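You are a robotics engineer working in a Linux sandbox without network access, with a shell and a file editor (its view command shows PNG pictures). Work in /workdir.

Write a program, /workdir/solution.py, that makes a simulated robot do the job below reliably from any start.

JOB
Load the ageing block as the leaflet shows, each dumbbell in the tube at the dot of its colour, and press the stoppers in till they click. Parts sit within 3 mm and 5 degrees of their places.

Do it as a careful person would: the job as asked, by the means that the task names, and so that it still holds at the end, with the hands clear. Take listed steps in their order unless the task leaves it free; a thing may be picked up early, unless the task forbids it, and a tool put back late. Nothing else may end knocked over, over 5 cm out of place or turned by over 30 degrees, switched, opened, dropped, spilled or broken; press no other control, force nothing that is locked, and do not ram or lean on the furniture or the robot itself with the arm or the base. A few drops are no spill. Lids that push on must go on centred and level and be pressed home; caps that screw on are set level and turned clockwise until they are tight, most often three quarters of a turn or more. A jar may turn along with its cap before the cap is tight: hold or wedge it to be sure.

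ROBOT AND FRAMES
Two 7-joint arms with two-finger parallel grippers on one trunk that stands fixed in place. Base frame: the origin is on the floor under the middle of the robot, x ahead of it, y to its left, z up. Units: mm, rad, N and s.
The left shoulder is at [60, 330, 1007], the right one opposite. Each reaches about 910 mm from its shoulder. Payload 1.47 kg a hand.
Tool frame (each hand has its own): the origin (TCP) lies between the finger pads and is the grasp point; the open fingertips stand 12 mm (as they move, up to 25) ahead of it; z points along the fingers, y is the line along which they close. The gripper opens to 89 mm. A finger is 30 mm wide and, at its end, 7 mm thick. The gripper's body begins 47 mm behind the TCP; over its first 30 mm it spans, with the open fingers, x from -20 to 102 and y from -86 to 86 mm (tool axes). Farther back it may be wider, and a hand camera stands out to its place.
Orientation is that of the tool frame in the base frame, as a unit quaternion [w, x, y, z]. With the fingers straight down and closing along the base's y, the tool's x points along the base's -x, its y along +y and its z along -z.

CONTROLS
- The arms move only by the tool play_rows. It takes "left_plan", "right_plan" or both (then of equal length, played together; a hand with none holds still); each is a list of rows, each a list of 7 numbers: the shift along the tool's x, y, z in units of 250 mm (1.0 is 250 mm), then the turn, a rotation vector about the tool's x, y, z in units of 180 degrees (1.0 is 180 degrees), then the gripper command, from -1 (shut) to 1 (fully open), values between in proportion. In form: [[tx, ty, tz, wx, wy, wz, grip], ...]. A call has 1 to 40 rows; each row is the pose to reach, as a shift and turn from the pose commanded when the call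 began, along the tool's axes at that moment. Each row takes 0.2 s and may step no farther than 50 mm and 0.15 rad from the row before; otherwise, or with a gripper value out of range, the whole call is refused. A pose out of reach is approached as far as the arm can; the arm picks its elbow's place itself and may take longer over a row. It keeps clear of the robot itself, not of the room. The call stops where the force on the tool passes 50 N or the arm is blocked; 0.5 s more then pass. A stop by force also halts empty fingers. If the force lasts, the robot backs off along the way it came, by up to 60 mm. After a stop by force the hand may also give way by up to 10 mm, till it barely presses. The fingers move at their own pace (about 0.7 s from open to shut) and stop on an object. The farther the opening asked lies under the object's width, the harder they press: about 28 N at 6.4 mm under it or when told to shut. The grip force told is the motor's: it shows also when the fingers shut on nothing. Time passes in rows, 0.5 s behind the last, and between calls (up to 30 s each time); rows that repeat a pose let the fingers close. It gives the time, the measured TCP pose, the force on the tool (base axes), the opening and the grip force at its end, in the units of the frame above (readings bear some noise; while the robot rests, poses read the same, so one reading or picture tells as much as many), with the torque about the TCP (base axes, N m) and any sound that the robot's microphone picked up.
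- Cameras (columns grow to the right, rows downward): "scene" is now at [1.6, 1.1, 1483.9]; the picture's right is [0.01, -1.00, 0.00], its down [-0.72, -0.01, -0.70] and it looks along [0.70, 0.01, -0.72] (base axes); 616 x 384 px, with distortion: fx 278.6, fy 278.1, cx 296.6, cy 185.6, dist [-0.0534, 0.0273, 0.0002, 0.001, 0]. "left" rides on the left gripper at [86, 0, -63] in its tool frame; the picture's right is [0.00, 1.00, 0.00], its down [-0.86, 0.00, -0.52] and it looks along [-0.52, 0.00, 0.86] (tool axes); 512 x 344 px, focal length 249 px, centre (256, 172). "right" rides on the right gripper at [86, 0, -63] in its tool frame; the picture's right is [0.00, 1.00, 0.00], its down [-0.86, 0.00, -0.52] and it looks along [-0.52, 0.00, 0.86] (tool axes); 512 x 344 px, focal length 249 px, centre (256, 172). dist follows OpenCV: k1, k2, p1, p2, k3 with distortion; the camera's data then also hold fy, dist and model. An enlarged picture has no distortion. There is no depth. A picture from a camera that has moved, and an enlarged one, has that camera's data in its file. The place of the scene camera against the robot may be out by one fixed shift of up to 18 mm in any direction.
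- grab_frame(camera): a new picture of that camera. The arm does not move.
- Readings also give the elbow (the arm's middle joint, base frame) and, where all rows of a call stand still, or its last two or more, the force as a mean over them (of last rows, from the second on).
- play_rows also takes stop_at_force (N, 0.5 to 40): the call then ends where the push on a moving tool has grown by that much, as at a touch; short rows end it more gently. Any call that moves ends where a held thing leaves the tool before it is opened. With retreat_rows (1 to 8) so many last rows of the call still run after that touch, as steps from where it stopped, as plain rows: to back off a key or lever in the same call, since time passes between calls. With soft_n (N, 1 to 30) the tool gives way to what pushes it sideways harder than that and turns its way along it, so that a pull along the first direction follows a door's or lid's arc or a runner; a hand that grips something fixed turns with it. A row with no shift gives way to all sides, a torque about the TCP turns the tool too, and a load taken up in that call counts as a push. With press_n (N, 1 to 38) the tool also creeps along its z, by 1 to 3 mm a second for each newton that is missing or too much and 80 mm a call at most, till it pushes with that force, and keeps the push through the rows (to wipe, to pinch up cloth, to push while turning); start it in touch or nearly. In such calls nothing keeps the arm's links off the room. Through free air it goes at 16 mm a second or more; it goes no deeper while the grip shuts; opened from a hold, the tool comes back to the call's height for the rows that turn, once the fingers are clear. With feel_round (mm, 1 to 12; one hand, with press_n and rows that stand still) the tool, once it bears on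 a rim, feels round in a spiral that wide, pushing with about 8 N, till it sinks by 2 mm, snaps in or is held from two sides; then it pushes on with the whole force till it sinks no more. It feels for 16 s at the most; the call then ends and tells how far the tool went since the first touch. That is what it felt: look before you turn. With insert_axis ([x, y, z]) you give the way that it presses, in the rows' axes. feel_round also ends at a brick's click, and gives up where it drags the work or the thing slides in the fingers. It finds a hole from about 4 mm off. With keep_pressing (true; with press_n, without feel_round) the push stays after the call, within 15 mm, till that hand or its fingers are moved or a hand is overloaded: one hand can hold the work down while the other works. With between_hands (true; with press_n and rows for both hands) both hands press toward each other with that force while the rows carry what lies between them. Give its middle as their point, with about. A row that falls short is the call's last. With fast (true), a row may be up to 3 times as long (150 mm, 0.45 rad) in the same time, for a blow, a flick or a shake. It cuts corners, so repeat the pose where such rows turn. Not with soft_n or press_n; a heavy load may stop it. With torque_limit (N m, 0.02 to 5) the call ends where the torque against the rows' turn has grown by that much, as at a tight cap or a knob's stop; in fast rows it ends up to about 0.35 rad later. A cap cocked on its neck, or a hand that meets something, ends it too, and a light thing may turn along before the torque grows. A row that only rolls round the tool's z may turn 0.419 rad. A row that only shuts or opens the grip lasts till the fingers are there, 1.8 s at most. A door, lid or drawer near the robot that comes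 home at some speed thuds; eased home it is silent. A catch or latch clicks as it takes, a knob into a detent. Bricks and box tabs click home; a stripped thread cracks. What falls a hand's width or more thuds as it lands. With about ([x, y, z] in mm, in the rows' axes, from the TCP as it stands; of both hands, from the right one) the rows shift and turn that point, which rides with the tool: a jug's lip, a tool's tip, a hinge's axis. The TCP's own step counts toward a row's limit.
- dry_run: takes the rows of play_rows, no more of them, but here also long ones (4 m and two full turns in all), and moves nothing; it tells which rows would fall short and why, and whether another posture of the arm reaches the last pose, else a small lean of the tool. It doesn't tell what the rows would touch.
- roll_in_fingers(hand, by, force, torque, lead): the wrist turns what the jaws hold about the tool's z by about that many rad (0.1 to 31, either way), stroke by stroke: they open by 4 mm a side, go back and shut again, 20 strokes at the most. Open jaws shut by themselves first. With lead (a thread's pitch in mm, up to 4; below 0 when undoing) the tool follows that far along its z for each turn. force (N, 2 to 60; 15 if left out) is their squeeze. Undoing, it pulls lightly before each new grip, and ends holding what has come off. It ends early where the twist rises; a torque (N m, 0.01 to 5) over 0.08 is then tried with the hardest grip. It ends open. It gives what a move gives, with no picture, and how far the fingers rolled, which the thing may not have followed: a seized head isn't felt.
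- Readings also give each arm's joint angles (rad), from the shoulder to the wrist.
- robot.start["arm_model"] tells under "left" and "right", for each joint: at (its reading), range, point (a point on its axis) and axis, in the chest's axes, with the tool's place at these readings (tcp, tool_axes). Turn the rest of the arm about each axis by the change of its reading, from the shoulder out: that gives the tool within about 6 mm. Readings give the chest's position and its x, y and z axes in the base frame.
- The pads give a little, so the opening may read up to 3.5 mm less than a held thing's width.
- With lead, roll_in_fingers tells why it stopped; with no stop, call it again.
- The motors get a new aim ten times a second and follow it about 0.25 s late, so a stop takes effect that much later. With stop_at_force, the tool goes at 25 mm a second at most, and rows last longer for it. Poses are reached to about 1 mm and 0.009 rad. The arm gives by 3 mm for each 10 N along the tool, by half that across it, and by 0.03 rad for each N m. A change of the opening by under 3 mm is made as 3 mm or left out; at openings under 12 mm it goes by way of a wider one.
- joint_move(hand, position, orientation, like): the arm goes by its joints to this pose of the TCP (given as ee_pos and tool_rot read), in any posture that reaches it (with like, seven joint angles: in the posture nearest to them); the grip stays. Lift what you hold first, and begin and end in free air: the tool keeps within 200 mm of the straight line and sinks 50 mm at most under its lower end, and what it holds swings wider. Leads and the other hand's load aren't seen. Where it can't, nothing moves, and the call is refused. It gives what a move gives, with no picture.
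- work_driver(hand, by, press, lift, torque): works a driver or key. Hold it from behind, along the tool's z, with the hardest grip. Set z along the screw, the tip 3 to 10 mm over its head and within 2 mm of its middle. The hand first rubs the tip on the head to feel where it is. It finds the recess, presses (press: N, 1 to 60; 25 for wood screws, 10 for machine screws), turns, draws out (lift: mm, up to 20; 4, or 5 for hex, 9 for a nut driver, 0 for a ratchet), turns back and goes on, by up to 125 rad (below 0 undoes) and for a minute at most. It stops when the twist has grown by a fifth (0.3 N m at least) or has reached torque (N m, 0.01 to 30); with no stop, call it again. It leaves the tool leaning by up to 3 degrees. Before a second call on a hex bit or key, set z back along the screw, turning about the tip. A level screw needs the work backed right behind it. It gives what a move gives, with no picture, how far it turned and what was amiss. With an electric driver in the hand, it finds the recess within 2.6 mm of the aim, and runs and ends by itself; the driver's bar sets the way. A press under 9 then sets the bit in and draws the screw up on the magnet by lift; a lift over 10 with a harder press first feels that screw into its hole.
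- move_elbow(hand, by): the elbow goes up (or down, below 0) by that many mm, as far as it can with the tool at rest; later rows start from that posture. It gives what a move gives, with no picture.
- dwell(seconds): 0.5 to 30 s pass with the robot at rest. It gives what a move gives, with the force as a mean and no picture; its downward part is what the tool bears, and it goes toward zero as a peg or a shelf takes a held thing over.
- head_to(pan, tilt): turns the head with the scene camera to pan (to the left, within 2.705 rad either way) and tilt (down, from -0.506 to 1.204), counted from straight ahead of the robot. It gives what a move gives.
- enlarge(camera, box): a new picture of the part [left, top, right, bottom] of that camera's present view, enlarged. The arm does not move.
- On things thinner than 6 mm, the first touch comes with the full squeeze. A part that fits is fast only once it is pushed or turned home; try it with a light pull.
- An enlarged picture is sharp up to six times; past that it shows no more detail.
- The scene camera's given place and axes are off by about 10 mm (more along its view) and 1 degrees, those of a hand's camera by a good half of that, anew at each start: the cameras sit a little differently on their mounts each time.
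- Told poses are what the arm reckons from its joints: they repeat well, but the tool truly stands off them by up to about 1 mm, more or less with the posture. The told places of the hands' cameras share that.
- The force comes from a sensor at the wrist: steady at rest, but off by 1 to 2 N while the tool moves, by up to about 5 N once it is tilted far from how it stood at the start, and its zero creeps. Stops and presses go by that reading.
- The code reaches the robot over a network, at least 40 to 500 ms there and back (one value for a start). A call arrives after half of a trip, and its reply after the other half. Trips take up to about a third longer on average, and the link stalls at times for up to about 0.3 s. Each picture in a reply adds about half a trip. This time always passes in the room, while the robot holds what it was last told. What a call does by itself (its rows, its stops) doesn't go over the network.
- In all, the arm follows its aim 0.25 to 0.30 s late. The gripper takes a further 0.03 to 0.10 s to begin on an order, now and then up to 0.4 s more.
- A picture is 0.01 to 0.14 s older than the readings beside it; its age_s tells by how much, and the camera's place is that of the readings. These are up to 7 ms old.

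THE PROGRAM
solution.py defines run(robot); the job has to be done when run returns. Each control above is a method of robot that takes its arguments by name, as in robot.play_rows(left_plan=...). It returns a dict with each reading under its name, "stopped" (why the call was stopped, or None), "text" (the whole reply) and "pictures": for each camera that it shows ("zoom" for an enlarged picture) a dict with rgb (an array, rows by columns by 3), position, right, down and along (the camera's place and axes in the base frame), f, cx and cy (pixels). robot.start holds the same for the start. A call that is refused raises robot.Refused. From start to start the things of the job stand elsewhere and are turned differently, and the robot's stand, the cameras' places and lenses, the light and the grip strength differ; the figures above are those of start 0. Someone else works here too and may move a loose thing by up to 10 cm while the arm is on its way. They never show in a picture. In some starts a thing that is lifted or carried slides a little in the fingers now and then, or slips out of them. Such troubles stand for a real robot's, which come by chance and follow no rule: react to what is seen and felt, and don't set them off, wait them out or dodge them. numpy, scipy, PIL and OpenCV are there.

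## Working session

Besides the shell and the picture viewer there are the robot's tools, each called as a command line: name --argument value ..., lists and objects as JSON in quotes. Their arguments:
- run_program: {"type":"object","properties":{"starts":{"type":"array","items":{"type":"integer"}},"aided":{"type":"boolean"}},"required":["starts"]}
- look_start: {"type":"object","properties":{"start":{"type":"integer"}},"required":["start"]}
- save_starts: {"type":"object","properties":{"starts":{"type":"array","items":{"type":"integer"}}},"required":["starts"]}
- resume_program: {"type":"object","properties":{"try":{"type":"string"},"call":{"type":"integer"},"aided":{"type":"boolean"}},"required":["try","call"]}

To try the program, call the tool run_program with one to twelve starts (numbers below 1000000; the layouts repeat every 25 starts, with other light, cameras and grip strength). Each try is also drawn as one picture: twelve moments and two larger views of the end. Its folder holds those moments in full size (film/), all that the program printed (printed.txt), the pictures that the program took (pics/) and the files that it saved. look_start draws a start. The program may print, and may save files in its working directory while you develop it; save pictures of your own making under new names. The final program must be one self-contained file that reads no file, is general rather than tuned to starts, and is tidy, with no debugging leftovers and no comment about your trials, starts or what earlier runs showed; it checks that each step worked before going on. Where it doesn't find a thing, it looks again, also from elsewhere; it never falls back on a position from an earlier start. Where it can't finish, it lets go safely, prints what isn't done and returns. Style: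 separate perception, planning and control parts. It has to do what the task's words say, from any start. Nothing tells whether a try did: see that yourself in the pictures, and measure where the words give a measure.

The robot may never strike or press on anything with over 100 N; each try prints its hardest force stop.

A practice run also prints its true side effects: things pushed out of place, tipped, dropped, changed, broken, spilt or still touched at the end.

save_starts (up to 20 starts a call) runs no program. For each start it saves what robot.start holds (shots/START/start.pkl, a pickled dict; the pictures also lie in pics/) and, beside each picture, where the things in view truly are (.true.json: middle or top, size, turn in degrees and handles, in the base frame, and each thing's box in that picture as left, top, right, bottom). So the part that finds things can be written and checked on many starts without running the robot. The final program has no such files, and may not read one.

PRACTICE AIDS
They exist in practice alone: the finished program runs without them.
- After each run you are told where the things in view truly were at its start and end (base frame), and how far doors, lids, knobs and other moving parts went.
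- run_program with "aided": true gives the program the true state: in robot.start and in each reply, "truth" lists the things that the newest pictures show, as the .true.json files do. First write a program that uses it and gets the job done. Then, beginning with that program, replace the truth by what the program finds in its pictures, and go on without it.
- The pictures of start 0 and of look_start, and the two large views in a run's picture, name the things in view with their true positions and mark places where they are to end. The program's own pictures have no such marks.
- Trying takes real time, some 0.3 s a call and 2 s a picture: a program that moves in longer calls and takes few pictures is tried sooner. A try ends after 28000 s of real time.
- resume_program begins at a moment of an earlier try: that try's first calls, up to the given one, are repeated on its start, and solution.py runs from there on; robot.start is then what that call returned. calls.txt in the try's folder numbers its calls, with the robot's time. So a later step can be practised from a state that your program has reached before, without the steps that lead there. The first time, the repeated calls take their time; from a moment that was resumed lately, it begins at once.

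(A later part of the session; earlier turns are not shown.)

```bash
cd /workdir && wc -l src/*.py dev/hook.py && cat mk.sh && cat src/a_head.py && cat dev/hook.py
```

```text
  100 src/a_head.py
  231 src/b_see.py
  239 src/c_plan.py
  116 src/d_ctrl.py
  428 src/e_job.py
   79 dev/hook.py
 1193 total
#!/bin/sh
cd /workdir; cat src/a_head.py src/b_see.py src/c_plan.py src/d_ctrl.py src/e_job.py dev/hook.py $1 > solution.py; python3 -m py_compile solution.py
import itertools
from contextlib import contextmanager, suppress
from dataclasses import dataclass, field, replace

import cv2
import numpy as np
from scipy import ndimage
from scipy.optimize import least_squares, linear_sum_assignment
from scipy.spatial.transform import Rotation

UP = np.array([0.0, 0.0, 1.0])
SIDES = ("left", "right")


def turn(vector):
    return Rotation.from_rotvec(vector).as_matrix()


def turn_vector(matrix):
    return Rotation.from_matrix(matrix).as_rotvec()


def level(angle):
    """Horizontal unit vector(s) at an angle from the base's x axis."""
    return np.stack([np.cos(angle), np.sin(angle), np.zeros_like(angle)], axis=-1)


def wrapped(angle, period=2 * np.pi):
    return (angle + period / 2) % period - period / 2


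def flat_distance(a, b):
    return np.linalg.norm((np.asarray(a) - b)[..., :2], axis=-1)


@dataclass(frozen=True)
class Pose:
    position: np.ndarray
    axes: np.ndarray

    def shifted(self, shift):
        return Pose(self.position + shift, self.axes)

    def at_height(self, height):
        return self.shifted((height - self.position[2]) * UP)

    @property
    def heading(self):
        return np.arctan2(self.axes[0, 1], -self.axes[1, 1])

    def turned(self, vector, about):
        return Pose(about + turn(vector) @ (self.position - about), turn(vector) @ self.axes)

    def towards(self, other, share):
        swing = turn_vector(self.axes.T @ other.axes)
        return Pose(self.position + share * (other.position - self.position), self.axes @ turn(share * swing))


def row(xs, y):
    return np.array([[x, y, 0.0] for x in xs])


def in_base(place, points):
    """Points given in a thing's own axes, for that thing at a place (x, y, z, yaw)."""
    return points @ turn(place[3] * UP).T + place[:3]


@dataclass(frozen=True, eq=False)
class Kind:
    """One kind of part. Heights count from the bench; slots and seats lie in the axes of board and block."""
    name: str
    width: float
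    length: float
    grip_depths: tuple
    board: str
    slots: np.ndarray
    stock_top: float
    holder_top: float
    seats: np.ndarray
    seated_top: float
    mouth: float


BLOCK_TOP = 50.0
BOARD_SIZE = np.array([220.0, 160.0])
HOLES = row((-98, -48, 2, 52), 8)
DOTS = row((-98, -48, 2, 52), -26)
COLUMNS = (-81, -27, 27, 81)

TUBE = Kind("tube", 30, 100, (30, 22, 16), "rack", row(COLUMNS, 44), 108, 31, HOLES, 108, BLOCK_TOP)
DUMBBELL = Kind("dumbbell", 12.3, 75, (8,), "rack", row(COLUMNS, -35), 83, 25, HOLES, 86.5, 108)
STOPPER = Kind("stopper", 34, 26, (11, 9), "tray", row(COLUMNS, -32), 34, 8, HOLES, 122.5, 108)
VENT = Kind("vent pipe", 7, 65, (17,), "tray", row((-90, -46, -2, 42), 44), 76, 41, HOLES, 159.5, 122.5)
THERMOMETER = Kind("thermometer", 36, 73, (10, 8), "tray", row((86,), 44), 82, 41, row((103.3,), 8), 82, BLOCK_TOP)
KINDS = (TUBE, DUMBBELL, STOPPER, VENT, THERMOMETER)
DUMBBELL_THICKNESS = 3.0

FULL_OPENING = 88.8
MOUNT = Pose(np.array([86.0, 0.0, -63.5]), np.array([[0, -0.8563, -0.5165], [1, 0, 0], [0, -0.5165, 0.8563]]))
FOCAL, FRAME = 249.0, np.array([512.0, 344.0])

# ---- dev instrumentation (truth only used for logging)
import pickle,time,traceback,zlib
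np.set_printoptions(precision=2,suppress=True,linewidth=220)
_logf=open('log.txt','w');RES=[];G={'truth':[],'clock':0,'job':None,'snaps':[]}
def log(*a): _logf.write('%6.1f '%G['clock']+' '.join(map(str,a))+'\n');_logf.flush()
NAMES={TUBE:'ageing tube',DUMBBELL:'small dumbbell',STOPPER:'stopper',VENT:'vent pipe',THERMOMETER:'dial thermometer'}
def near(kind,X):
    t=[t for t in G['truth'] if t['name']==NAMES[kind]]
    return min(t,key=lambda t:np.linalg.norm(np.array(t['centre'])-X)) if t else None
_note=Arm.note
def note(s,reply):
    _note(s,reply);G['truth']=reply.get('truth') or G['truth'];G['clock']=reply['clock'];s.q=reply[s.side+'_joint angles']
    h=[l for l in s.text.split('\n') if 'heard' in l]
    if h and 'snap' not in h[0]: log('   HEARD',h);RES.append('heard')
    if s.stopped and 'as was asked' not in s.stopped: log('   STOPPED',s.stopped,s.pose.position,s.q)
    if 'out of reach' in s.text: log('   SHORT',s.pose.position,s.q)
Arm.note=note
class Spy:
    def __init__(s,r): s._r=r
    def __getattr__(s,n):
        f=getattr(s._r,n)
        if n not in('grab_frame','enlarge'): return f
        def g(**k):
            reply=f(**k);a=G['job'].arms[k['camera']];G['truth']=reply.get('truth') or G['truth']
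            for p in reply['pictures'].values():
                q=dict(p);q['rgb']=cv2.imencode('.png',p['rgb'])[1]
                G['snaps'].append(dict(clock=G['clock'],pic=q,side=a.side,corr=a.correction,truth=G['truth'],pose=(a.pose.position,a.pose.axes),w=a.opening,places={k:v.copy() for k,v in G['job'].layout.places.items()},tag=G.get('tag','')))
            return reply
        return g
def held(h,tag):
    arm,g,kind=h.arm,h.grasp,h.kind
    a,u=grip_offset(g.width,g.depth,g.tilt);c=arm.pose.position-a*level(arm.pose.heading)-(u+kind.length/2)*UP;t=near(kind,c)
    if t:
        d=np.array(t['centre'])-c
        if np.linalg.norm(d)<45:
            log('  held',tag,d,t['tilt'],'w',arm.opening)
            if 4.5<np.linalg.norm(d) or t['tilt']>3: RES.append('slid(%s%.0f/%d)'%(kind.name[:4],d[2],t['tilt']))
def wrap(cls,name,before=None,after=None):
    f=getattr(cls,name)
    def g(s,*a,**k):
        old=G.get('tag','');G['tag']=old+'/'+name+''.join(':'+x.name[:4] for x in a if isinstance(x,Kind) and name=='load')
        try:
            if before: before(s,*a)
            r=f(s,*a,**k)
            if after: after(s,r,*a)
            return r
        finally: G['tag']=old
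    setattr(cls,name,g)
def state(kind,seat):
    L=G['job'].layout;c=L.seat_top(kind,seat)-kind.length/2*UP;t=near(kind,c)
    if t and np.linalg.norm(t['centre']-c)<24: return np.array(t['centre'])-c,t['tilt'],round(wrapped(t['yaw']-np.degrees(L.places['block'][3]),180))
def placed(s,r,kind,seat):
    st=state(kind,seat);log('  placed',kind.name,seat,st)
    if kind in (STOPPER,VENT):
        d=state(DUMBBELL,seat)
        if d and d[1]>3: RES.append('LEANS%d'%seat)
def looked(s,r,seat):
    st=state(DUMBBELL,seat);log('  looked',seat,r,'TRUE',st)
    if 'stand_up' in G['tag']: RES.append(('?' if r is None else 'L' if r[1].any() else 'U')+('%d'%st[1] if st else ''))
def dbg(h,tag):
    t=near(DUMBBELL,h.arm.pose.position)
    if t: log('    ',tag,t['centre'],t['tilt'],t['yaw'])
Handling.dbg=dbg
_log=log
def log(*a):
    _log(*a)
    if str(a[0]).startswith('!!'): RES.append('SB(%s)'%' '.join(map(str,a[1:]))[:40])
wrap(Handling,'insert',before=lambda s,*a:held(s,'insert'));wrap(Job,'load',after=placed);wrap(Surveyor,'look_into_tube',after=looked)
wrap(Job,'stand_up');wrap(Handling,'pick');wrap(Handling,'put_back')
for n in ('follow','locate','find','calibrate','find_part'): wrap(Surveyor,n)
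_run=run;_init=Job.__init__
def init(s,r): _init(s,r);G['job']=s
Job.__init__=init
def run(robot):
    try: _run(Spy(robot))
    except Exception as e: log(traceback.format_exc());print('EXC',repr(e)[:80])
    pickle.dump(G['snaps'],open('snaps.pkl','wb'))
    print(*RES,'t=%.0f'%G['clock'])
```

```bash
cd /workdir && cat src/e_job.py
```

```text
class Surveyor:
    """Looks with the hands' cameras and keeps the layout up to date."""

    def __init__(self, arms, layout):
        self.arms, self.layout = arms, layout

    def use(self, side):
        """One arm works at a time."""
        for arm in self.arms.values():
            if arm.side != side:
                arm.park()
        return self.arms[side]

    def look_down(self, target, distance, swing=0.0, plumb=False):
        """Brings the camera that gets there best over a target."""
        views = {side: plan_view(side, target, distance, self.layout.obstacles(), swing, plumb) for side in SIDES}
        side = min(SIDES, key=lambda side: views[side][1] + flat_distance(target, SHOULDERS[side]) / 1000)
        arm, pose = self.use(side), views[side][0]
        with suppress(Setback):
            arm.swing_to(backed_off(pose, CLEAR_HEIGHT))
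            arm.go(pose)
        arm.rest_force()
        return arm

    def survey(self):
        for arm in self.arms.values():
            arm.unfold()
        self.find_block()
        bench = np.mean([self.calibrate(side) for side in SIDES])
        block = self.layout.places["block"]
        block[2] = bench
        for name, usual in (("tray", -1), ("rack", 1)):
            self.find(name, [np.array([WORK_SPOT[0], block[1] + usual * y, bench]) for y in (280, 170, 420, -280)])

    def find_block(self):
        """A first, rough place of the block, and with it the height of the bench."""
        for side, y in (("left", 110), ("right", -110), ("left", 300), ("right", -300)):
            arm = self.use(side)
            arm.move(Pose(np.array([WORK_SPOT[0] - 50, y, 1200]), tool_axes(-0.3 * np.sign(y), PLUMB_VIEW)))
            view = arm.look()
            place, score = max((search(view, FIXTURES["block"], WORK_SPOT + [0, y, z], 260, 3, ALL_ROUND)
                                for z in (-20, 0, 20)), key=lambda found: found[1])
            log('block', place, score)
            if score > 0.65:
                self.layout.places["block"] = place
                return
        raise Setback("the block wasn't found")

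    def calibrate(self, side):
        """Finds how a hand's camera sits on its mount, from views of the block; gives the height of the bench."""
        for _ in range(ATTEMPTS):
            arm, block, views, places = self.use(side), self.layout.places["block"], [], []
            for pose in plan_calibration(side, block[:3] + BLOCK_TOP * UP, self.layout.obstacles()):
                arm.move(pose)
                arm.rest_force()
                view = arm.look()
                rough = search(view, FIXTURES["block"], block[:3], 35, 2, block[3] + np.radians(np.arange(-6, 7, 2)))[0]
                place, share = refine(view, BLOCK_FACE, rough, free=(0, 1, 2, 3))
                if share > 0.6:
                    views.append(view)
                    places.append(place)
            arm.park()
            if len(views) >= 6:
                correction, block, misfit = calibrate(views, places)
                log('cal', side, len(views), correction[:3], correction[3:] * 1e3, block, '%.2f' % misfit)
                if misfit < 0.25:
                    arm.correction, self.layout.places["block"] = correction, block
                    return block[2]
            self.find_block()
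        raise Setback("the cameras couldn't be set right")

    def find(self, name, spots):
        """Seeks a fixture from over each spot in turn and measures it from straight above; gives that view."""
        for spot in spots:
            for _ in range(3):
                view = self.look_down(spot + BLOCK_TOP * UP, 280).look()
                place = see_fixture(view, name, spot)
                if place is None:
                    break
                if flat_distance(place[:3], spot) < 40:
                    self.layout.places[name] = place
                    return view
                spot = place[:3]
        raise Setback(f"the {name} wasn't found")

    def find_again(self, name):
        known = self.layout.places[name][:3]
        return self.find(name, [known + shift for shift in ([0, 0, 0], [0, 100, 0], [0, -100, 0], [-70, 0, 0])])

    def pair_colours(self):
        """For each hole the slot of the dumbbell that has its dot's colour."""
        view = self.find_again("rack")
        tabs = [view.colour(in_base(self.layout.places["rack"], row(np.linspace(-4, 4, 9), 0) + top))
                for (kind, _), top in self.layout.stock.items() if kind is DUMBBELL]
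        view = self.find_again("block")
        dots = [view.colour(in_base(self.layout.places["block"], rings(4, dot + BLOCK_TOP * UP).points)) for dot in DOTS]
        log('colours', match_colours(dots, tabs), *np.round(dots), *np.round(tabs))
        return match_colours(dots, tabs)

    def follow(self, arm, name):
        """Measures a fixture from where the hand is, so that the hand's own errors drop out."""
        place = follow_fixture(arm.look(), name, self.layout.places[name])
        if place is None:
            raise Setback(f"the {name} isn't where it was")
        self.layout.places[name] = place

    def locate(self, arm, kind, top, yaw=0.0):
        return see_part(arm.look_closely(top, kind.width + 40), kind, top, 6, yaw)

    def look_into_tube(self, seat):
        """The dumbbell's top against its seat and the way that it leans, or None."""
        for swing in (0.0, 0.6):
            arm = self.look_down(self.layout.seat_top(DUMBBELL, seat), 190, swing, plumb=True)
            self.follow(arm, "block")
            middle = self.layout.seat_top(DUMBBELL, seat)
            seen = see_dumbbell(arm.look_closely(middle, 45), middle)
            if seen:
                return seen[0] - middle, seen[1]
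        return None

    def is_seated(self, kind, seat):
        if kind is DUMBBELL:
            return self.look_into_tube(seat) is not None
        arm = self.look_down(self.layout.seat_top(kind, seat), 170)
        self.follow(arm, "block")
        return self.locate(arm, kind, self.layout.seat_top(kind, seat)) is not None

    def find_part(self, kind, slot):
        """Seeks a part in its slot and then all round it, on its board and on the bench."""
        self.find_again(kind.board)
        board, known = self.layout.places[kind.board], self.layout.stock_top(kind, slot)
        others = [self.layout.stock_top(*part) for part in self.layout.stock if part[0] is kind and part[1] != slot]
        others += [self.layout.seat_top(*part) for part in self.layout.loaded if part[0] is kind]
        for shift in ([0, 0, 0], [0, 80, 0], [0, -80, 0], [-70, 0, 0], [60, 0, 0]):
            arm = self.look_down(known + shift, 230)
            top = self.locate(arm, kind, known, board[3])
            if top is None:
                view = arm.look()
                top = see_part(view, kind, known, 130, board[3], others)
                if top is not None:
                    on_board = (abs((top - board[:3]) @ turn(board[3] * UP))[:2] < BOARD_SIZE / 2).all()
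                    height = self.layout.bench + (kind.stock_top if on_board else kind.length)
                    sight = (top - view.position) * (height - view.position[2]) / (top - view.position)[2]
                    top = self.locate(arm, kind, view.position + sight, board[3])
            if top is not None:
                self.layout.note_stock(kind, slot, top)
                return True
        return False


class Handling:
    """What one hand does with one part."""

    def __init__(self, surveyor, grasp, kind, slot):
        self.surveyor, self.layout, self.arm = surveyor, surveyor.layout, surveyor.use(grasp.side)
        self.grasp, self.kind, self.slot = grasp, kind, slot

    def holds(self):
        width = self.grasp.width
        return self.arm.grip < width and max(width - 3, 1.5) < self.arm.opening < width + 1.5

    def check_hold(self):
        if not self.holds():
            raise Setback("it isn't in the fingers")

    def pick(self):
        arm, grasp, kind = self.arm, self.grasp, self.kind
        arm.swing_to(backed_off(grasp.raised(self.layout.stock_top(kind, self.slot), 0), CLEAR_HEIGHT))
        self.surveyor.follow(arm, kind.board)
        top = self.layout.stock_top(kind, self.slot)
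        arm.grip = grasp.width + SPARE_TO_TAKE
        arm.go(grasp.raised(top, 0), grasp.pose(top + (grasp.depth + 22) * UP, 0))
        top = self.surveyor.locate(arm, kind, top, self.layout.places[kind.board][3])
        if top is None:
            raise Setback("it isn't where it was")
        self.layout.note_stock(kind, self.slot, top)
        arm.settle(grasp.pose(top + (grasp.depth + 4) * UP, 0))
        if arm.feel_down(grasp.pose(top, 0), 5) > 2.5:
            raise Setback("the fingers met something")
        arm.settle(grasp.pose(top, 0))
        arm.set_grip(grasp.width - 4 if kind is STOPPER else max(grasp.width - 7, 0))
        self.check_hold()
        arm.go(grasp.pose(np.r_[top[:2], self.layout.bench + kind.holder_top + kind.length + grasp.depth], 0), step=4)
        arm.go(grasp.raised(top, 0), step=20)
        self.check_hold()

    def bring(self, top, stage, mouth):
        """Carries the part over a place and sinks till its lower end is a little above the mouth there."""
        self.arm.swing_to(self.grasp.raised(top, stage), step=30)
        if not self.arm.move(self.over(top, stage, mouth), step=8, stop_at_force=6):
            raise Setback("something is in the way")
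        self.check_hold()

    def over(self, top, stage, mouth):
        return self.grasp.pose(np.r_[top[:2], self.layout.bench + mouth + self.kind.length + self.grasp.depth], stage)

    def insert(self, top, stage, mouth):
        """Lowers the part home; where it lands on the rim, it tries all round."""
        arm, grasp = self.arm, self.grasp
        for offset in [np.zeros(3)] + [radius * level(k * np.pi / 3) for radius in (2, 4) for k in range(6)]:
            arm.settle(self.over(top + offset, stage, mouth))
            for force in (4, 8):
                short = arm.feel_down(grasp.pose(top + offset, stage), force)
                log('  insert', offset, force, '%.1f' % short, arm.force)
                if short < 2:
                    break
            self.check_hold()
            if short < grasp.depth - 2:
                return
        raise Setback("it didn't go in")

    def release(self):
        self.arm.set_grip(max(self.grasp.width + SPARE_TO_LEAVE, 12.5))
        self.arm.go(self.arm.pose.shifted((self.grasp.depth + 15) * UP), step=8)

    def drop(self, top):
        """Lets the part go from rest, so that it falls straight."""
        self.arm.settle(self.grasp.pose(top, 1))
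        self.arm.rest_force()
        self.release()

    def press(self, top, most):
        """Presses a stopper straight down with the corners of the fingertips; tells whether it clicked."""
        arm, axes = self.arm, self.grasp.pose(top, 1).axes
        arm.set_grip(14)
        start = Pose(top + 3 * UP - axes @ [-PAD_HALF_WIDTH, 0, finger_length(14)], axes)
        arm.settle(start)
        zero, shift, total = arm.rest_force(), -6 * UP, np.zeros(3)
        for _ in range(14):
            arm.play([arm.pose.shifted(shift / 2)] + [arm.pose.shifted(shift)] * 3)
            clicked, force, total = "snap" in arm.text, arm.force - zero, total + shift
            if clicked or force[2] > most or arm.pose.position[2] < start.position[2] - 10:
                break
            drift = force * [0.5, 0.5, 0]
            shift = (total * [1, 1, 0] + drift) * 4.5 / max(-total[2] - 2, 3.5) + drift - 4.5 * UP
        log('  press', clicked, force)
        arm.play([arm.pose.shifted(-total * k / 8) for k in range(1, 9)])
        arm.go(start.shifted(20 * UP))
        arm.set_grip(self.grasp.width + SPARE_TO_LEAVE)
        return clicked

    def draw_upright(self, top, lean, foot):
        """Sets the held pipe's end lightly on a leaning dumbbell's top and draws that top over the foot."""
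        arm = self.arm
        for inward in (2.0, 3.5):
            contact = top - inward * lean + self.kind.length * UP
            arm.settle(self.over(contact, 1, DUMBBELL.mouth))
            if arm.feel_down(self.grasp.pose(contact + 4 * UP, 1), 3) < 12:
                break
        else:
            raise Setback("the pipe didn't get into the tube")
        zero = arm.rest_force()
        for _ in range(12):
            arm.play([arm.pose.shifted(-0.8 * UP)] * 3)
            if arm.force[2] - zero[2] > 2.2:
                break
        log('  touch', arm.pose.position - self.grasp.pose(contact, 1).position, arm.force - zero)
        self.dbg('touch')
        way = ((foot - top) @ lean) * lean
        arm.play([arm.pose.shifted(way * min(k / 14, 1)) for k in range(1, 18)])
        log('  drawn', way, arm.pose.position - self.grasp.pose(contact, 1).position, arm.force - zero)
        self.dbg('drawn')
        arm.go(arm.pose.shifted(5 * UP), step=0.7)
        self.dbg('lifted')
        arm.go(self.over(foot, 1, DUMBBELL.mouth), step=4)

    def put_back(self):
        """Returns the part to where it was taken from, as deep as it will go."""
        top = self.layout.stock_top(self.kind, self.slot)
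        with suppress(Setback):
            self.bring(top, 0, self.kind.holder_top)
            self.surveyor.follow(self.arm, self.kind.board)
        with suppress(Setback):
            self.insert(self.layout.stock_top(self.kind, self.slot), 0, self.kind.holder_top)
        self.release()

    def rise(self):
        height = self.grasp.raised(np.zeros(3), 0).position[2]
        if self.arm.pose.position[2] < height - 2:
            self.arm.move(self.arm.pose.at_height(height), step=20)

    def finish(self):
        """Leaves the hand empty and clear of everything."""
        if self.holds():
            self.rise()
            self.put_back()
        elif self.arm.grip < self.grasp.width:
            self.arm.set_grip(max(self.arm.opening, self.grasp.width) + SPARE_TO_LEAVE)
        self.rise()


class Job:
    """Loads the block step by step."""

    def __init__(self, robot):
        self.arms = {side: Arm(robot, side) for side in SIDES}
        self.layout = Layout()
        self.surveyor = Surveyor(self.arms, self.layout)
        self.dumbbell_slots, self.slot, self.flaws = [], None, []

    def choose(self, kind, slots, goal):
        """The slot and the grasp that suit best, among those that the arm can really follow."""
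        options = [(grasp, slot) for slot in slots for grasp in plan_grasps(self.layout, kind, slot, goal)]
        for grasp, slot in sorted(options, key=lambda option: option[0].cost)[:40]:
            source = self.layout.stock_top(kind, slot)
            start, end = grasp.raised(source, 0), grasp.raised(goal, 1)
            entry = backed_off(start, CLEAR_HEIGHT)
            if self.arms[grasp.side].can_follow([swing_between(PARKED[grasp.side], entry), entry, start, grasp.pose(source, 0),
                                                 start, swing_between(start, end), end, grasp.pose(goal, 1), end]):
                log(kind.name, slot, f"{grasp.side} t{np.degrees(grasp.tilt):.0f} h{np.degrees(grasp.headings[0]):.0f}>{np.degrees(grasp.headings[1]):.0f} c{grasp.cost:.0f} w{grasp.width} z{grasp.height:.0f}")
                return slot, grasp
            log('  dry run failed', grasp.side, np.degrees(grasp.tilt), np.degrees(grasp.headings))
        raise Setback("no way to reach it")

    @contextmanager
    def holding(self, kind, slots, goal):
        """Picks a part; whatever happens then, the hand ends empty and clear."""
        for arm in self.arms.values():
            arm.park()
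        self.slot, grasp = self.choose(kind, slots, goal)
        hand = Handling(self.surveyor, grasp, kind, self.slot)
        try:
            hand.pick()
            yield hand
        finally:
            hand.finish()

    def slots(self, kind):
        return [slot for other, slot in self.layout.stock if other is kind]

    def goal(self, kind, seat):
        """Where a part's top is when the hand lets go. The fingers can't follow a dumbbell into its tube."""
        top = self.layout.seat_top(kind, seat)
        if kind is DUMBBELL:
            top[2] = self.layout.bench + kind.mouth + 2 + kind.grip_depths[0]
        return top

    def transfer(self, kind, seat):
        slots = [slot for slot in self.slots(kind) if kind is not DUMBBELL or slot == self.dumbbell_slots[seat]]
        with self.holding(kind, slots, self.goal(kind, seat)) as hand:
            hand.bring(self.goal(kind, seat), 1, kind.mouth)
            self.surveyor.follow(hand.arm, "block")
            top = self.goal(kind, seat)
            hand.insert(top, 1, kind.mouth)
            if kind is DUMBBELL:
                hand.drop(top)
                return
            hand.release()
            if kind is STOPPER and not any(hand.press(top, most) for most in (30, 36, 40)):
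                self.flaws.append(f"stopper {seat + 1} didn't click")
            seen = self.surveyor.locate(hand.arm, kind, top)
            if seen is None or flat_distance(seen, top) > 4:
                raise Setback("it isn't seen in its seat")

    def stand_up(self, seat):
        """Checks that a dumbbell stands in its tube, and rights it with the end of a vent pipe if it leans."""
        foot = np.zeros(3)
        for attempt in range(2 * ATTEMPTS + 1):
            seen = self.surveyor.look_into_tube(seat)
            if seen is None:
                raise Setback("it isn't seen in its tube")
            offset, lean = seen
            if not lean.any():
                return
            if attempt == 2 * ATTEMPTS:
                break
            foot = np.clip(foot - 1.8 * lean * (attempt > 0), -3, 3)
            try:
                goal = self.layout.seat_top(DUMBBELL, seat) + VENT.length * UP
                with self.holding(VENT, self.slots(VENT), goal) as hand:
                    hand.bring(goal + offset, 1, DUMBBELL.mouth)
                    self.surveyor.follow(hand.arm, "block")
                    middle = self.layout.seat_top(DUMBBELL, seat)
                    hand.draw_upright(middle + offset, lean, middle + foot)
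            except Setback as why:
                log('!! SETBACK stand', why)
        self.flaws.append(f"dumbbell {seat + 1} leans in its tube")

    def load(self, kind, seat):
        """Brings one part into its seat; after a setback it looks at how things stand and tries again."""
        for _ in range(ATTEMPTS):
            self.slot = None
            try:
                self.transfer(kind, seat)
                slot, seated = self.slot, kind is not DUMBBELL or self.surveyor.is_seated(kind, seat)
            except Setback as why:
                log('!! SETBACK', kind.name, seat, why)
                slot = self.slot
                self.surveyor.find_again("block")
                seated = slot is not None and self.surveyor.is_seated(kind, seat)
            if seated:
                del self.layout.stock[kind, slot]
                self.layout.loaded.add((kind, seat))
                if kind is DUMBBELL:
                    self.stand_up(seat)
                return
            if slot is not None and not self.surveyor.find_part(kind, slot):
                del self.layout.stock[kind, slot]

    def run(self):
        self.surveyor.survey()
        self.dumbbell_slots = self.surveyor.pair_colours()
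        for kind in plan_order(self.layout):
            shoulder = SHOULDERS["left" if kind.board == "rack" else "right"]
            for seat in sorted(range(len(kind.seats)), key=lambda k: -flat_distance(self.layout.seat_top(kind, k), shoulder)):
                if kind in (TUBE, THERMOMETER) or (KINDS[KINDS.index(kind) - 1], seat) in self.layout.loaded:
                    try:
                        self.load(kind, seat)
                    except Setback as why:
                        self.flaws.append(f"{kind.name} {seat + 1}: {why}")

    def wind_up(self):
        for arm in self.arms.values():
            arm.park()
        self.flaws += [f"{kind.name} {seat + 1} isn't loaded" for kind in KINDS for seat in range(len(kind.seats))
                       if (kind, seat) not in self.layout.loaded]
        print("Not done: " + "; ".join(self.flaws) if self.flaws else "The block is loaded.")


def run(robot):
    job = Job(robot)
    try:
        job.run()
    except (Setback, robot.Refused) as why:
        job.flaws.append(str(why))
    job.wind_up()
```

```bash
cd /workdir && cat src/b_see.py src/d_ctrl.py
```

```text
# ---------------------------------------------------------------- perception

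def level_grid(centre, half, step):
    ticks = np.arange(-half, half + 1) * step
    return centre + np.stack(np.broadcast_arrays(ticks[:, None], ticks[None], 0.0), -1)


class View:
    """A picture, with the told place of its camera put right by a shift and a turn in the camera's axes."""

    def __init__(self, picture, correction=np.zeros(6)):
        self.rgb = np.asarray(picture["rgb"], np.float32)
        self.tones = np.log(self.rgb + 20)
        self.focal, self.centre = picture["f"], np.array([picture["cx"], picture["cy"]]) - 0.5
        axes = Rotation.from_matrix(np.column_stack([picture["right"], picture["down"], picture["along"]]))
        self.told = Pose(np.array(picture["position"], float), axes.as_matrix())
        self.correct(correction)

    def correct(self, correction):
        self.position = self.told.position + self.told.axes @ correction[:3]
        self.axes = self.told.axes @ turn(correction[3:])

    def project(self, points):
        seen = (points - self.position) @ self.axes
        return seen[..., :2] / np.maximum(seen[..., 2:], 1) * self.focal + self.centre

    def shows(self, pixels, margin=2):
        return ((pixels > margin) & (pixels < np.array(self.rgb.shape[1::-1]) - 1 - margin)).all(-1)

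    def sample(self, image, pixels):
        return cv2.remap(image, pixels.astype(np.float32), None, cv2.INTER_LINEAR, borderMode=cv2.BORDER_REPLICATE)

    def colour(self, points):
        return np.median(self.sample(self.rgb, self.project(points)[None])[0], axis=0)

    def edge_map(self, centre, half, step):
        """Edge directions (as doubled angles) on a level square round the centre, fading where edges are weak."""
        pixels = self.project(level_grid(centre, half, step))
        coarseness = step * self.focal / max(self.position[2] - centre[2], 50)
        plan = self.sample(cv2.GaussianBlur(self.tones, (0, 0), max(0.6 * coarseness, 0.6)), pixels)
        slope = cv2.Scharr(plan, -1, 0, 1, scale=1 / 32) + 1j * cv2.Scharr(plan, -1, 1, 0, scale=1 / 32)
        power = (abs(slope) ** 2).mean(-1)
        around = cv2.GaussianBlur(power, (0, 0), 1.5)
        doubled = (slope ** 2).mean(-1) / (0.5 * (power + around) + FAINT_EDGE ** 2) * self.shows(pixels)
        return np.dstack([doubled.real, doubled.imag]).astype(np.float32)

    def edges(self, shape, reach):
        """For each point of a shape the nearest clear edge across it: its pixel, its normal and if there is one."""
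        pixels = self.project(shape.points)
        tangent = self.project(shape.points + 0.5 * np.cross(UP, shape.normals)) - pixels
        tangent /= np.linalg.norm(tangent, axis=1, keepdims=True) + 1e-9
        normal = tangent @ [[0, -1], [1, 0]]
        normal *= np.sign((normal * (self.project(shape.points + 0.5 * shape.normals) - pixels)).sum(1))[:, None]
        ticks = np.arange(-int(reach) - 4, int(reach) + 4.1, 0.5)
        lines = pixels[:, None] + normal[:, None] * ticks[:, None]
        profile = np.mean([self.sample(self.rgb, lines + tangent[:, None] * k) for k in (-1.5, 0, 1.5)], 0)
        slope = ndimage.gaussian_filter1d(profile, 2, axis=1, order=1, mode="nearest") * 2
        rise = np.where(shape.bright[:, None], -slope.mean(2), np.sqrt((slope ** 2).mean(2)))
        peaks = (rise >= np.roll(rise, 1, 1)) & (rise > np.roll(rise, -1, 1)) & (abs(ticks) <= reach) & (rise > 1)
        best = np.argmax(peaks * rise * np.exp(-(ticks / reach) ** 2), 1).clip(1, len(ticks) - 2)
        before, at, after = (rise[np.arange(len(best)), best + k] for k in (-1, 0, 1))
        offset = ticks[best] + 0.25 * (before - after) / np.minimum(before - 2 * at + after, -1e-6)
        return pixels + normal * offset[:, None], normal, peaks.any(1) & self.shows(pixels, reach + 2)


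@dataclass(frozen=True)
class Shape:
    """Level outlines as points with outward normals; `bright` marks those that are brighter inside."""
    points: np.ndarray
    normals: np.ndarray
    bright: np.ndarray

    def __add__(self, other):
        return Shape(*map(np.concatenate, zip(vars(self).values(), vars(other).values())))

    def at(self, place, growth=0.0):
        """The shape at a place (x, y, z, yaw), its outlines moved outward by the growth."""
        points = self.points + self.normals * np.reshape(growth, (-1, 1))
        return Shape(in_base(place, points), self.normals @ turn(place[3] * UP).T, self.bright)


def rings(radius, centres=np.zeros(3), count=36, bright=False):
    normals = level(np.arange(count) * 2 * np.pi / count)
    points = (np.reshape(centres, (-1, 1, 3)) + radius * normals).reshape(-1, 3)
    return Shape(points, np.resize(normals, points.shape), np.full(len(points), bright))


def boxes(length, width, centres=np.zeros(3), spacing=5.0, bright=False):
    points, normals = [], []
    for side, (out, along) in enumerate([(length, width), (width, length)] * 2):
        normal, count = level(side * np.pi / 2), max(int(along / spacing), 1)
        ticks = (np.arange(count) - (count - 1) / 2) * along / (count + 1)
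        points += list(normal * out / 2 + np.cross(UP, normal) * ticks[:, None])
        normals += [normal] * count
    points = (np.reshape(centres, (-1, 1, 3)) + points).reshape(-1, 3)
    return Shape(points, np.resize(normals, points.shape), np.full(len(points), bright))


def search(view, shape, centre, span, step, yaws=(0.0,), taken=()):
    """The place within a span of the centre, and off the taken ones, where the shape meets most edges; its score."""
    size = int(np.linalg.norm(shape.points[:, :2], axis=1).max() / step) + 2
    moves = int(span / step) + 1
    layers = {height: view.edge_map(centre + height * UP, size + moves, step) for height in set(shape.points[:, 2])}
    grid = level_grid(centre, moves, step)
    barred = np.any([flat_distance(grid, centre) > span] + [flat_distance(grid, other) < 15 for other in taken], 0)
    best = (-np.inf, None)
    for yaw in yaws:
        turned, score = shape.at(np.array([0, 0, 0, yaw])), -2.0 * barred
        cells = np.round(turned.points[:, :2] / step).astype(int) + size
        doubled = level(2 * np.arctan2(turned.normals[:, 1], turned.normals[:, 0]))[:, :2]
        for height, edge_map in layers.items():
            pattern, own = np.zeros((2 * size + 1, 2 * size + 1, 2), np.float32), shape.points[:, 2] == height
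            np.add.at(pattern, tuple(cells[own].T), doubled[own])
            score = score + cv2.matchTemplate(edge_map, pattern, cv2.TM_CCORR) / len(cells)
        if score.max() > best[0]:
            best = score.max(), np.r_[grid.reshape(-1, 3)[score.argmax()], yaw]
    return best[1], best[0]


def edge_misses(view, shape, edges):
    pixels, normals, found = edges
    return ((view.project(shape.points) - pixels) * normals).sum(1)[found]


def refine(view, shape, place, free=(0, 1, 3)):
    """Fits the free ones of x, y, z and yaw to the edges near the shape; the place and the share that fits."""
    freedom = np.eye(4)[list(free)] * [1, 1, 1, 0.01]
    change = np.zeros(len(free) + 1)
    for reach in (5, 3, 2):
        edges = view.edges(shape.at(place + change[1:] @ freedom, change[0]), reach)

        def misses(trial):
            return np.r_[edge_misses(view, shape.at(place + trial[1:] @ freedom, trial[0]), edges),
                         trial[0] * 2, trial[1:] * 0.02]

        fit = least_squares(misses, change, loss="cauchy", f_scale=reach / 4)
        change = fit.x
    return place + change[1:] @ freedom, (abs(fit.fun[:-len(change)]) < 1).sum() / len(shape.points)


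def calibrate(views, places):
    """From several views of the block: the correction of the camera's mount, the block's place and the misfit."""
    edges = [view.edges(BLOCK_FACE.at(place), 2.5) for view, place in zip(views, places)]
    start = np.r_[np.zeros(6), places[0], 0, 0, np.zeros(6 * len(views))]
    spread = np.r_[6, 6, 10, [0.012] * 3, 50, 50, 30, 1, 1, 1, np.tile([0.25] * 3 + [0.0007] * 3, len(views))]

    def misses(state):
        face, parts = BLOCK_FACE.at(state[6:10], np.where(BLOCK_FACE.bright, *state[10:12])), []
        for view, found, wobble in zip(views, edges, state[12:].reshape(-1, 6)):
            view.correct(state[:6] + wobble)
            parts.append(edge_misses(view, face, found))
        return np.concatenate(parts + [(state - start) / spread * 0.6])

    fit = least_squares(misses, start, loss="soft_l1", x_scale=spread)
    fit = least_squares(misses, fit.x, loss="cauchy", f_scale=0.7, x_scale=spread)
    return fit.x[:6], fit.x[6:10], np.median(abs(fit.fun[:-len(start)]))


def match_colours(first, second):
    """For each colour of the first set the index of its like in the second."""
    hues = []
    for colours in (first, second):
        tones = np.log(np.array(colours) + 10)
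        tones -= tones.mean(1, keepdims=True)
        tones -= tones.mean(0)
        hues.append(tones / np.linalg.norm(tones, axis=1, keepdims=True))
    return linear_sum_assignment(hues[0] @ hues[1].T, maximize=True)[1].tolist()


def see_fixture(view, name, spot):
    """The place of the block, the rack or the tray anywhere near a spot, or None."""
    rough, score = search(view, FIXTURES[name], spot, 170, 3, ALL_ROUND)
    place, share = refine(view, FIXTURES[name], rough)
    rivals = [search(view, shape, place[:3], 6, 3, [place[3]])[1] for other, shape in FIXTURES.items() if other != name]
    log('  see', name, place, '%.2f %.2f' % (score, share), np.array(rivals))
    return place if score > max(0.5, *rivals) and share > 0.55 else None


def follow_fixture(view, name, known):
    """A fixture's place measured anew, or None if it isn't where it was."""
    rough, score = search(view, FIXTURES[name], known[:3], 6, 2, known[3] + np.radians([-2, 0, 2]))
    elsewhere = search(view, FIXTURES[name], known[:3], 120, 2, known[3] + np.radians(np.arange(-30, 31, 2)))[1]
    place, share = refine(view, FIXTURES[name], rough)
    log('  track', name, place - known, '%.2f/%.2f %.2f' % (score, elsewhere, share))
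    return place if score > max(0.3, elsewhere - 0.07) and share > 0.3 else None


def see_part(view, kind, top, span, yaw=0.0, taken=()):
    """The top of an upright part near where it is expected, or None."""
    rough, score = search(view, TOPS[kind], top, span, 0.4 if span < 30 else 0.8, [yaw], taken)
    place, share = refine(view, TOPS[kind], rough, free=(0, 1))
    log('  locate', kind.name, place[:3] - top, '%.2f %.2f' % (score, share))
    return place[:3] if score > 0.45 else None


def see_dumbbell(view, middle):
    """Looking down a tube: the dumbbell's top and the way that it leans (zero if it stands), or None."""
    grid = level_grid(middle, 46, 0.25)
    tones = cv2.GaussianBlur(view.sample(view.tones, view.project(grid)), (0, 0), 2)
    inside = flat_distance(grid, middle) < 11.3
    hues = (tones - tones.mean(-1, keepdims=True))[inside]
    hues -= np.median(hues, 0)
    strength = np.linalg.norm(hues, axis=1)
    own = hues[strength > np.percentile(strength, 93)].mean(0)
    likeness = hues @ own / (own @ own)
    offset = grid[inside][likeness > 0.55].mean(0) - middle
    log('  dumbbell', own, offset, (likeness > 0.55).sum() / 16)
    if np.linalg.norm(own) < 0.06:
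        return None
    if np.linalg.norm(offset) < 4.3:
        return middle + offset, np.zeros(3)
    place = search(view, TOPS[DUMBBELL], middle + LEANING_TOP * offset / np.linalg.norm(offset), 1.5, 0.3, ALL_ROUND[:72])[0]
    across = level(place[3] + np.pi / 2)
    return place[:3], across * np.sign(across @ offset)


FAINT_EDGE = 0.012
LEANING_TOP = 9.2
ALL_ROUND = np.radians(np.arange(0, 360, 2.5))
BLOCK_FACE = boxes(250, 80, BLOCK_TOP * UP, bright=True) + rings(9, DOTS + BLOCK_TOP * UP, 24)
BOARD = boxes(*BOARD_SIZE, 8 * UP) + boxes(90.5, 13, [-60, -72, 8])
FIXTURES = {"block": BLOCK_FACE + rings(16.3, HOLES + BLOCK_TOP * UP, 16),
            "rack": BOARD + boxes(210, 44, [0, 44, 30.5]) + boxes(21.5, 14, DUMBBELL.slots + 24.5 * UP, 3),
            "tray": BOARD + boxes(210, 28, [0, 44, 41]) + rings(17, STOPPER.slots + 34 * UP, 12)}
TOPS = {TUBE: rings(15, count=48) + rings(13, count=48) + rings(15.2, [-8 * UP, -16 * UP], 48),
        DUMBBELL: boxes(12.4, 3.1, spacing=0.6),
        STOPPER: rings(17, -UP, 48) + rings(5.65) + rings(4, -1.65 * UP),
        VENT: rings(3.5, count=24) + rings(1.8, count=24) + rings(7.5, -22 * UP, 24),
        THERMOMETER: rings(16.5, count=60, bright=True)}


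# ------------------------------------------------------------------- control

READY_POSTURE = [0.0, -0.3, 0.0, 1.3, 0.0, 1.0, 0.0]
PARKED = {side: Pose(np.array([430.0, y, 1170.0]), tool_axes(0.0, PLUMB_VIEW)) for side, y in zip(SIDES, (380, -380))}
CLEAR_HEIGHT = 1060.0
WORK_SPOT = np.array([640.0, 0.0, 830.0])
MOST_ROWS = 40
ATTEMPTS = 4


class Setback(Exception):
    """A step didn't work out; it may be tried again."""


class Arm:
    """One arm with its gripper and camera: moves in base coordinates and keeps the latest readings."""

    def __init__(self, robot, side):
        self.robot, self.side = robot, side
        self.note(robot.start)
        self.grip = self.opening
        self.correction = np.zeros(6)
        self.parked = False

    def note(self, reply):
        w, x, y, z = reply[f"{self.side}_tool_rot"]
        self.pose = Pose(np.array(reply[f"{self.side}_ee_pos"], float), Rotation.from_quat([x, y, z, w]).as_matrix())
        self.force = np.array(reply.get(f"{self.side}_mean force", reply[f"{self.side}_contact_force"]), float)
        self.opening = reply[f"{self.side}_opening"]
        self.text = reply.get("text", "")
        self.stopped = reply.get("stopped")

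    def rows(self, path):
        command = float(np.clip(2 * self.grip / FULL_OPENING - 1, -1, 1))
        return {f"{self.side}_plan": [[*(self.pose.axes.T @ (pose.position - self.pose.position) / 250).tolist(),
                                       *(turn_vector(self.pose.axes.T @ pose.axes) / np.pi).tolist(), command]
                                      for pose in path]}

    def play(self, path, **options):
        self.parked = False
        self.note(self.robot.play_rows(**self.rows(path), **options))
        return not self.stopped and "out of reach" not in self.text

    def can_follow(self, path):
        return "fall short" not in self.robot.dry_run(**self.rows(path))["text"]

    def move(self, goal, step=35.0, **options):
        """Goes to a pose on a straight line; False if the arm was stopped or fell short."""
        while True:
            angle = np.linalg.norm(turn_vector(self.pose.axes.T @ goal.axes))
            count = int(max(np.linalg.norm(goal.position - self.pose.position) / step, angle / 0.13)) + 1
            path = [self.pose.towards(goal, (k + 1) / count) for k in range(min(count, MOST_ROWS))]
            arrived = self.play(path, **options)
            if count <= MOST_ROWS or not arrived:
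                return arrived

    def go(self, *poses, **options):
        for pose in poses:
            if not self.move(pose, **options):
                raise Setback(self.stopped or "the arm fell short")

    def settle(self, pose):
        """Goes to a pose and takes up what the arm then stands off it."""
        for _ in range(4):
            if (np.linalg.norm(pose.position - self.pose.position) < 0.35
                    and np.linalg.norm(turn_vector(self.pose.axes.T @ pose.axes)) < 0.004):
                break
            self.go(pose)

    def feel_down(self, goal, force):
        """Sinks slowly until it is at the goal or meets something; tells how far above the goal it ends."""
        self.move(goal, step=2.5, stop_at_force=force)
        return self.pose.position[2] - goal.position[2]

        self.grip = opening
        self.play([self.pose])

    def rest_force(self):
        self.play([self.pose] * 3)
        return self.force

    def swing_to(self, pose, **options):
        """Travels over the bench."""
        if abs(pose.heading - self.pose.heading) > np.pi / 2:
            self.go(swing_between(self.pose, pose), **options)
        self.go(pose, **options)

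    def park(self):
        """Draws back to the side, into the posture from which the bench is easiest to reach."""
        if not self.parked:
            self.move(backed_off(self.pose, CLEAR_HEIGHT))
            self.grip = FULL_OPENING
            with suppress(Setback):
                self.swing_to(PARKED[self.side])
            self.unfold()

    def unfold(self):
        x, y, z, w = Rotation.from_matrix(PARKED[self.side].axes).as_quat().tolist()
        with suppress(self.robot.Refused):
            self.note(self.robot.joint_move(hand=self.side, position=PARKED[self.side].position.tolist(),
                                            orientation=[w, x, y, z], like=READY_POSTURE))
        self.parked = True

    def look(self):
        return View(self.robot.grab_frame(camera=self.side)["pictures"][self.side], self.correction)

    def look_closely(self, point, size):
        """An enlarged picture of about that many mm round a point."""
        seen = (point - self.pose.position - self.pose.axes @ MOUNT.position) @ self.pose.axes @ MOUNT.axes
        half = np.clip(size / 2 / seen[2] * FOCAL, 29, FRAME[1] / 2 - 1) * FRAME / FRAME[1]
        middle = np.clip(seen[:2] / seen[2] * FOCAL + FRAME / 2, half, FRAME - half)
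        reply = self.robot.enlarge(camera=self.side, box=np.r_[middle - half, middle + half].tolist())
        return View(reply["pictures"]["zoom"], self.correction)
```

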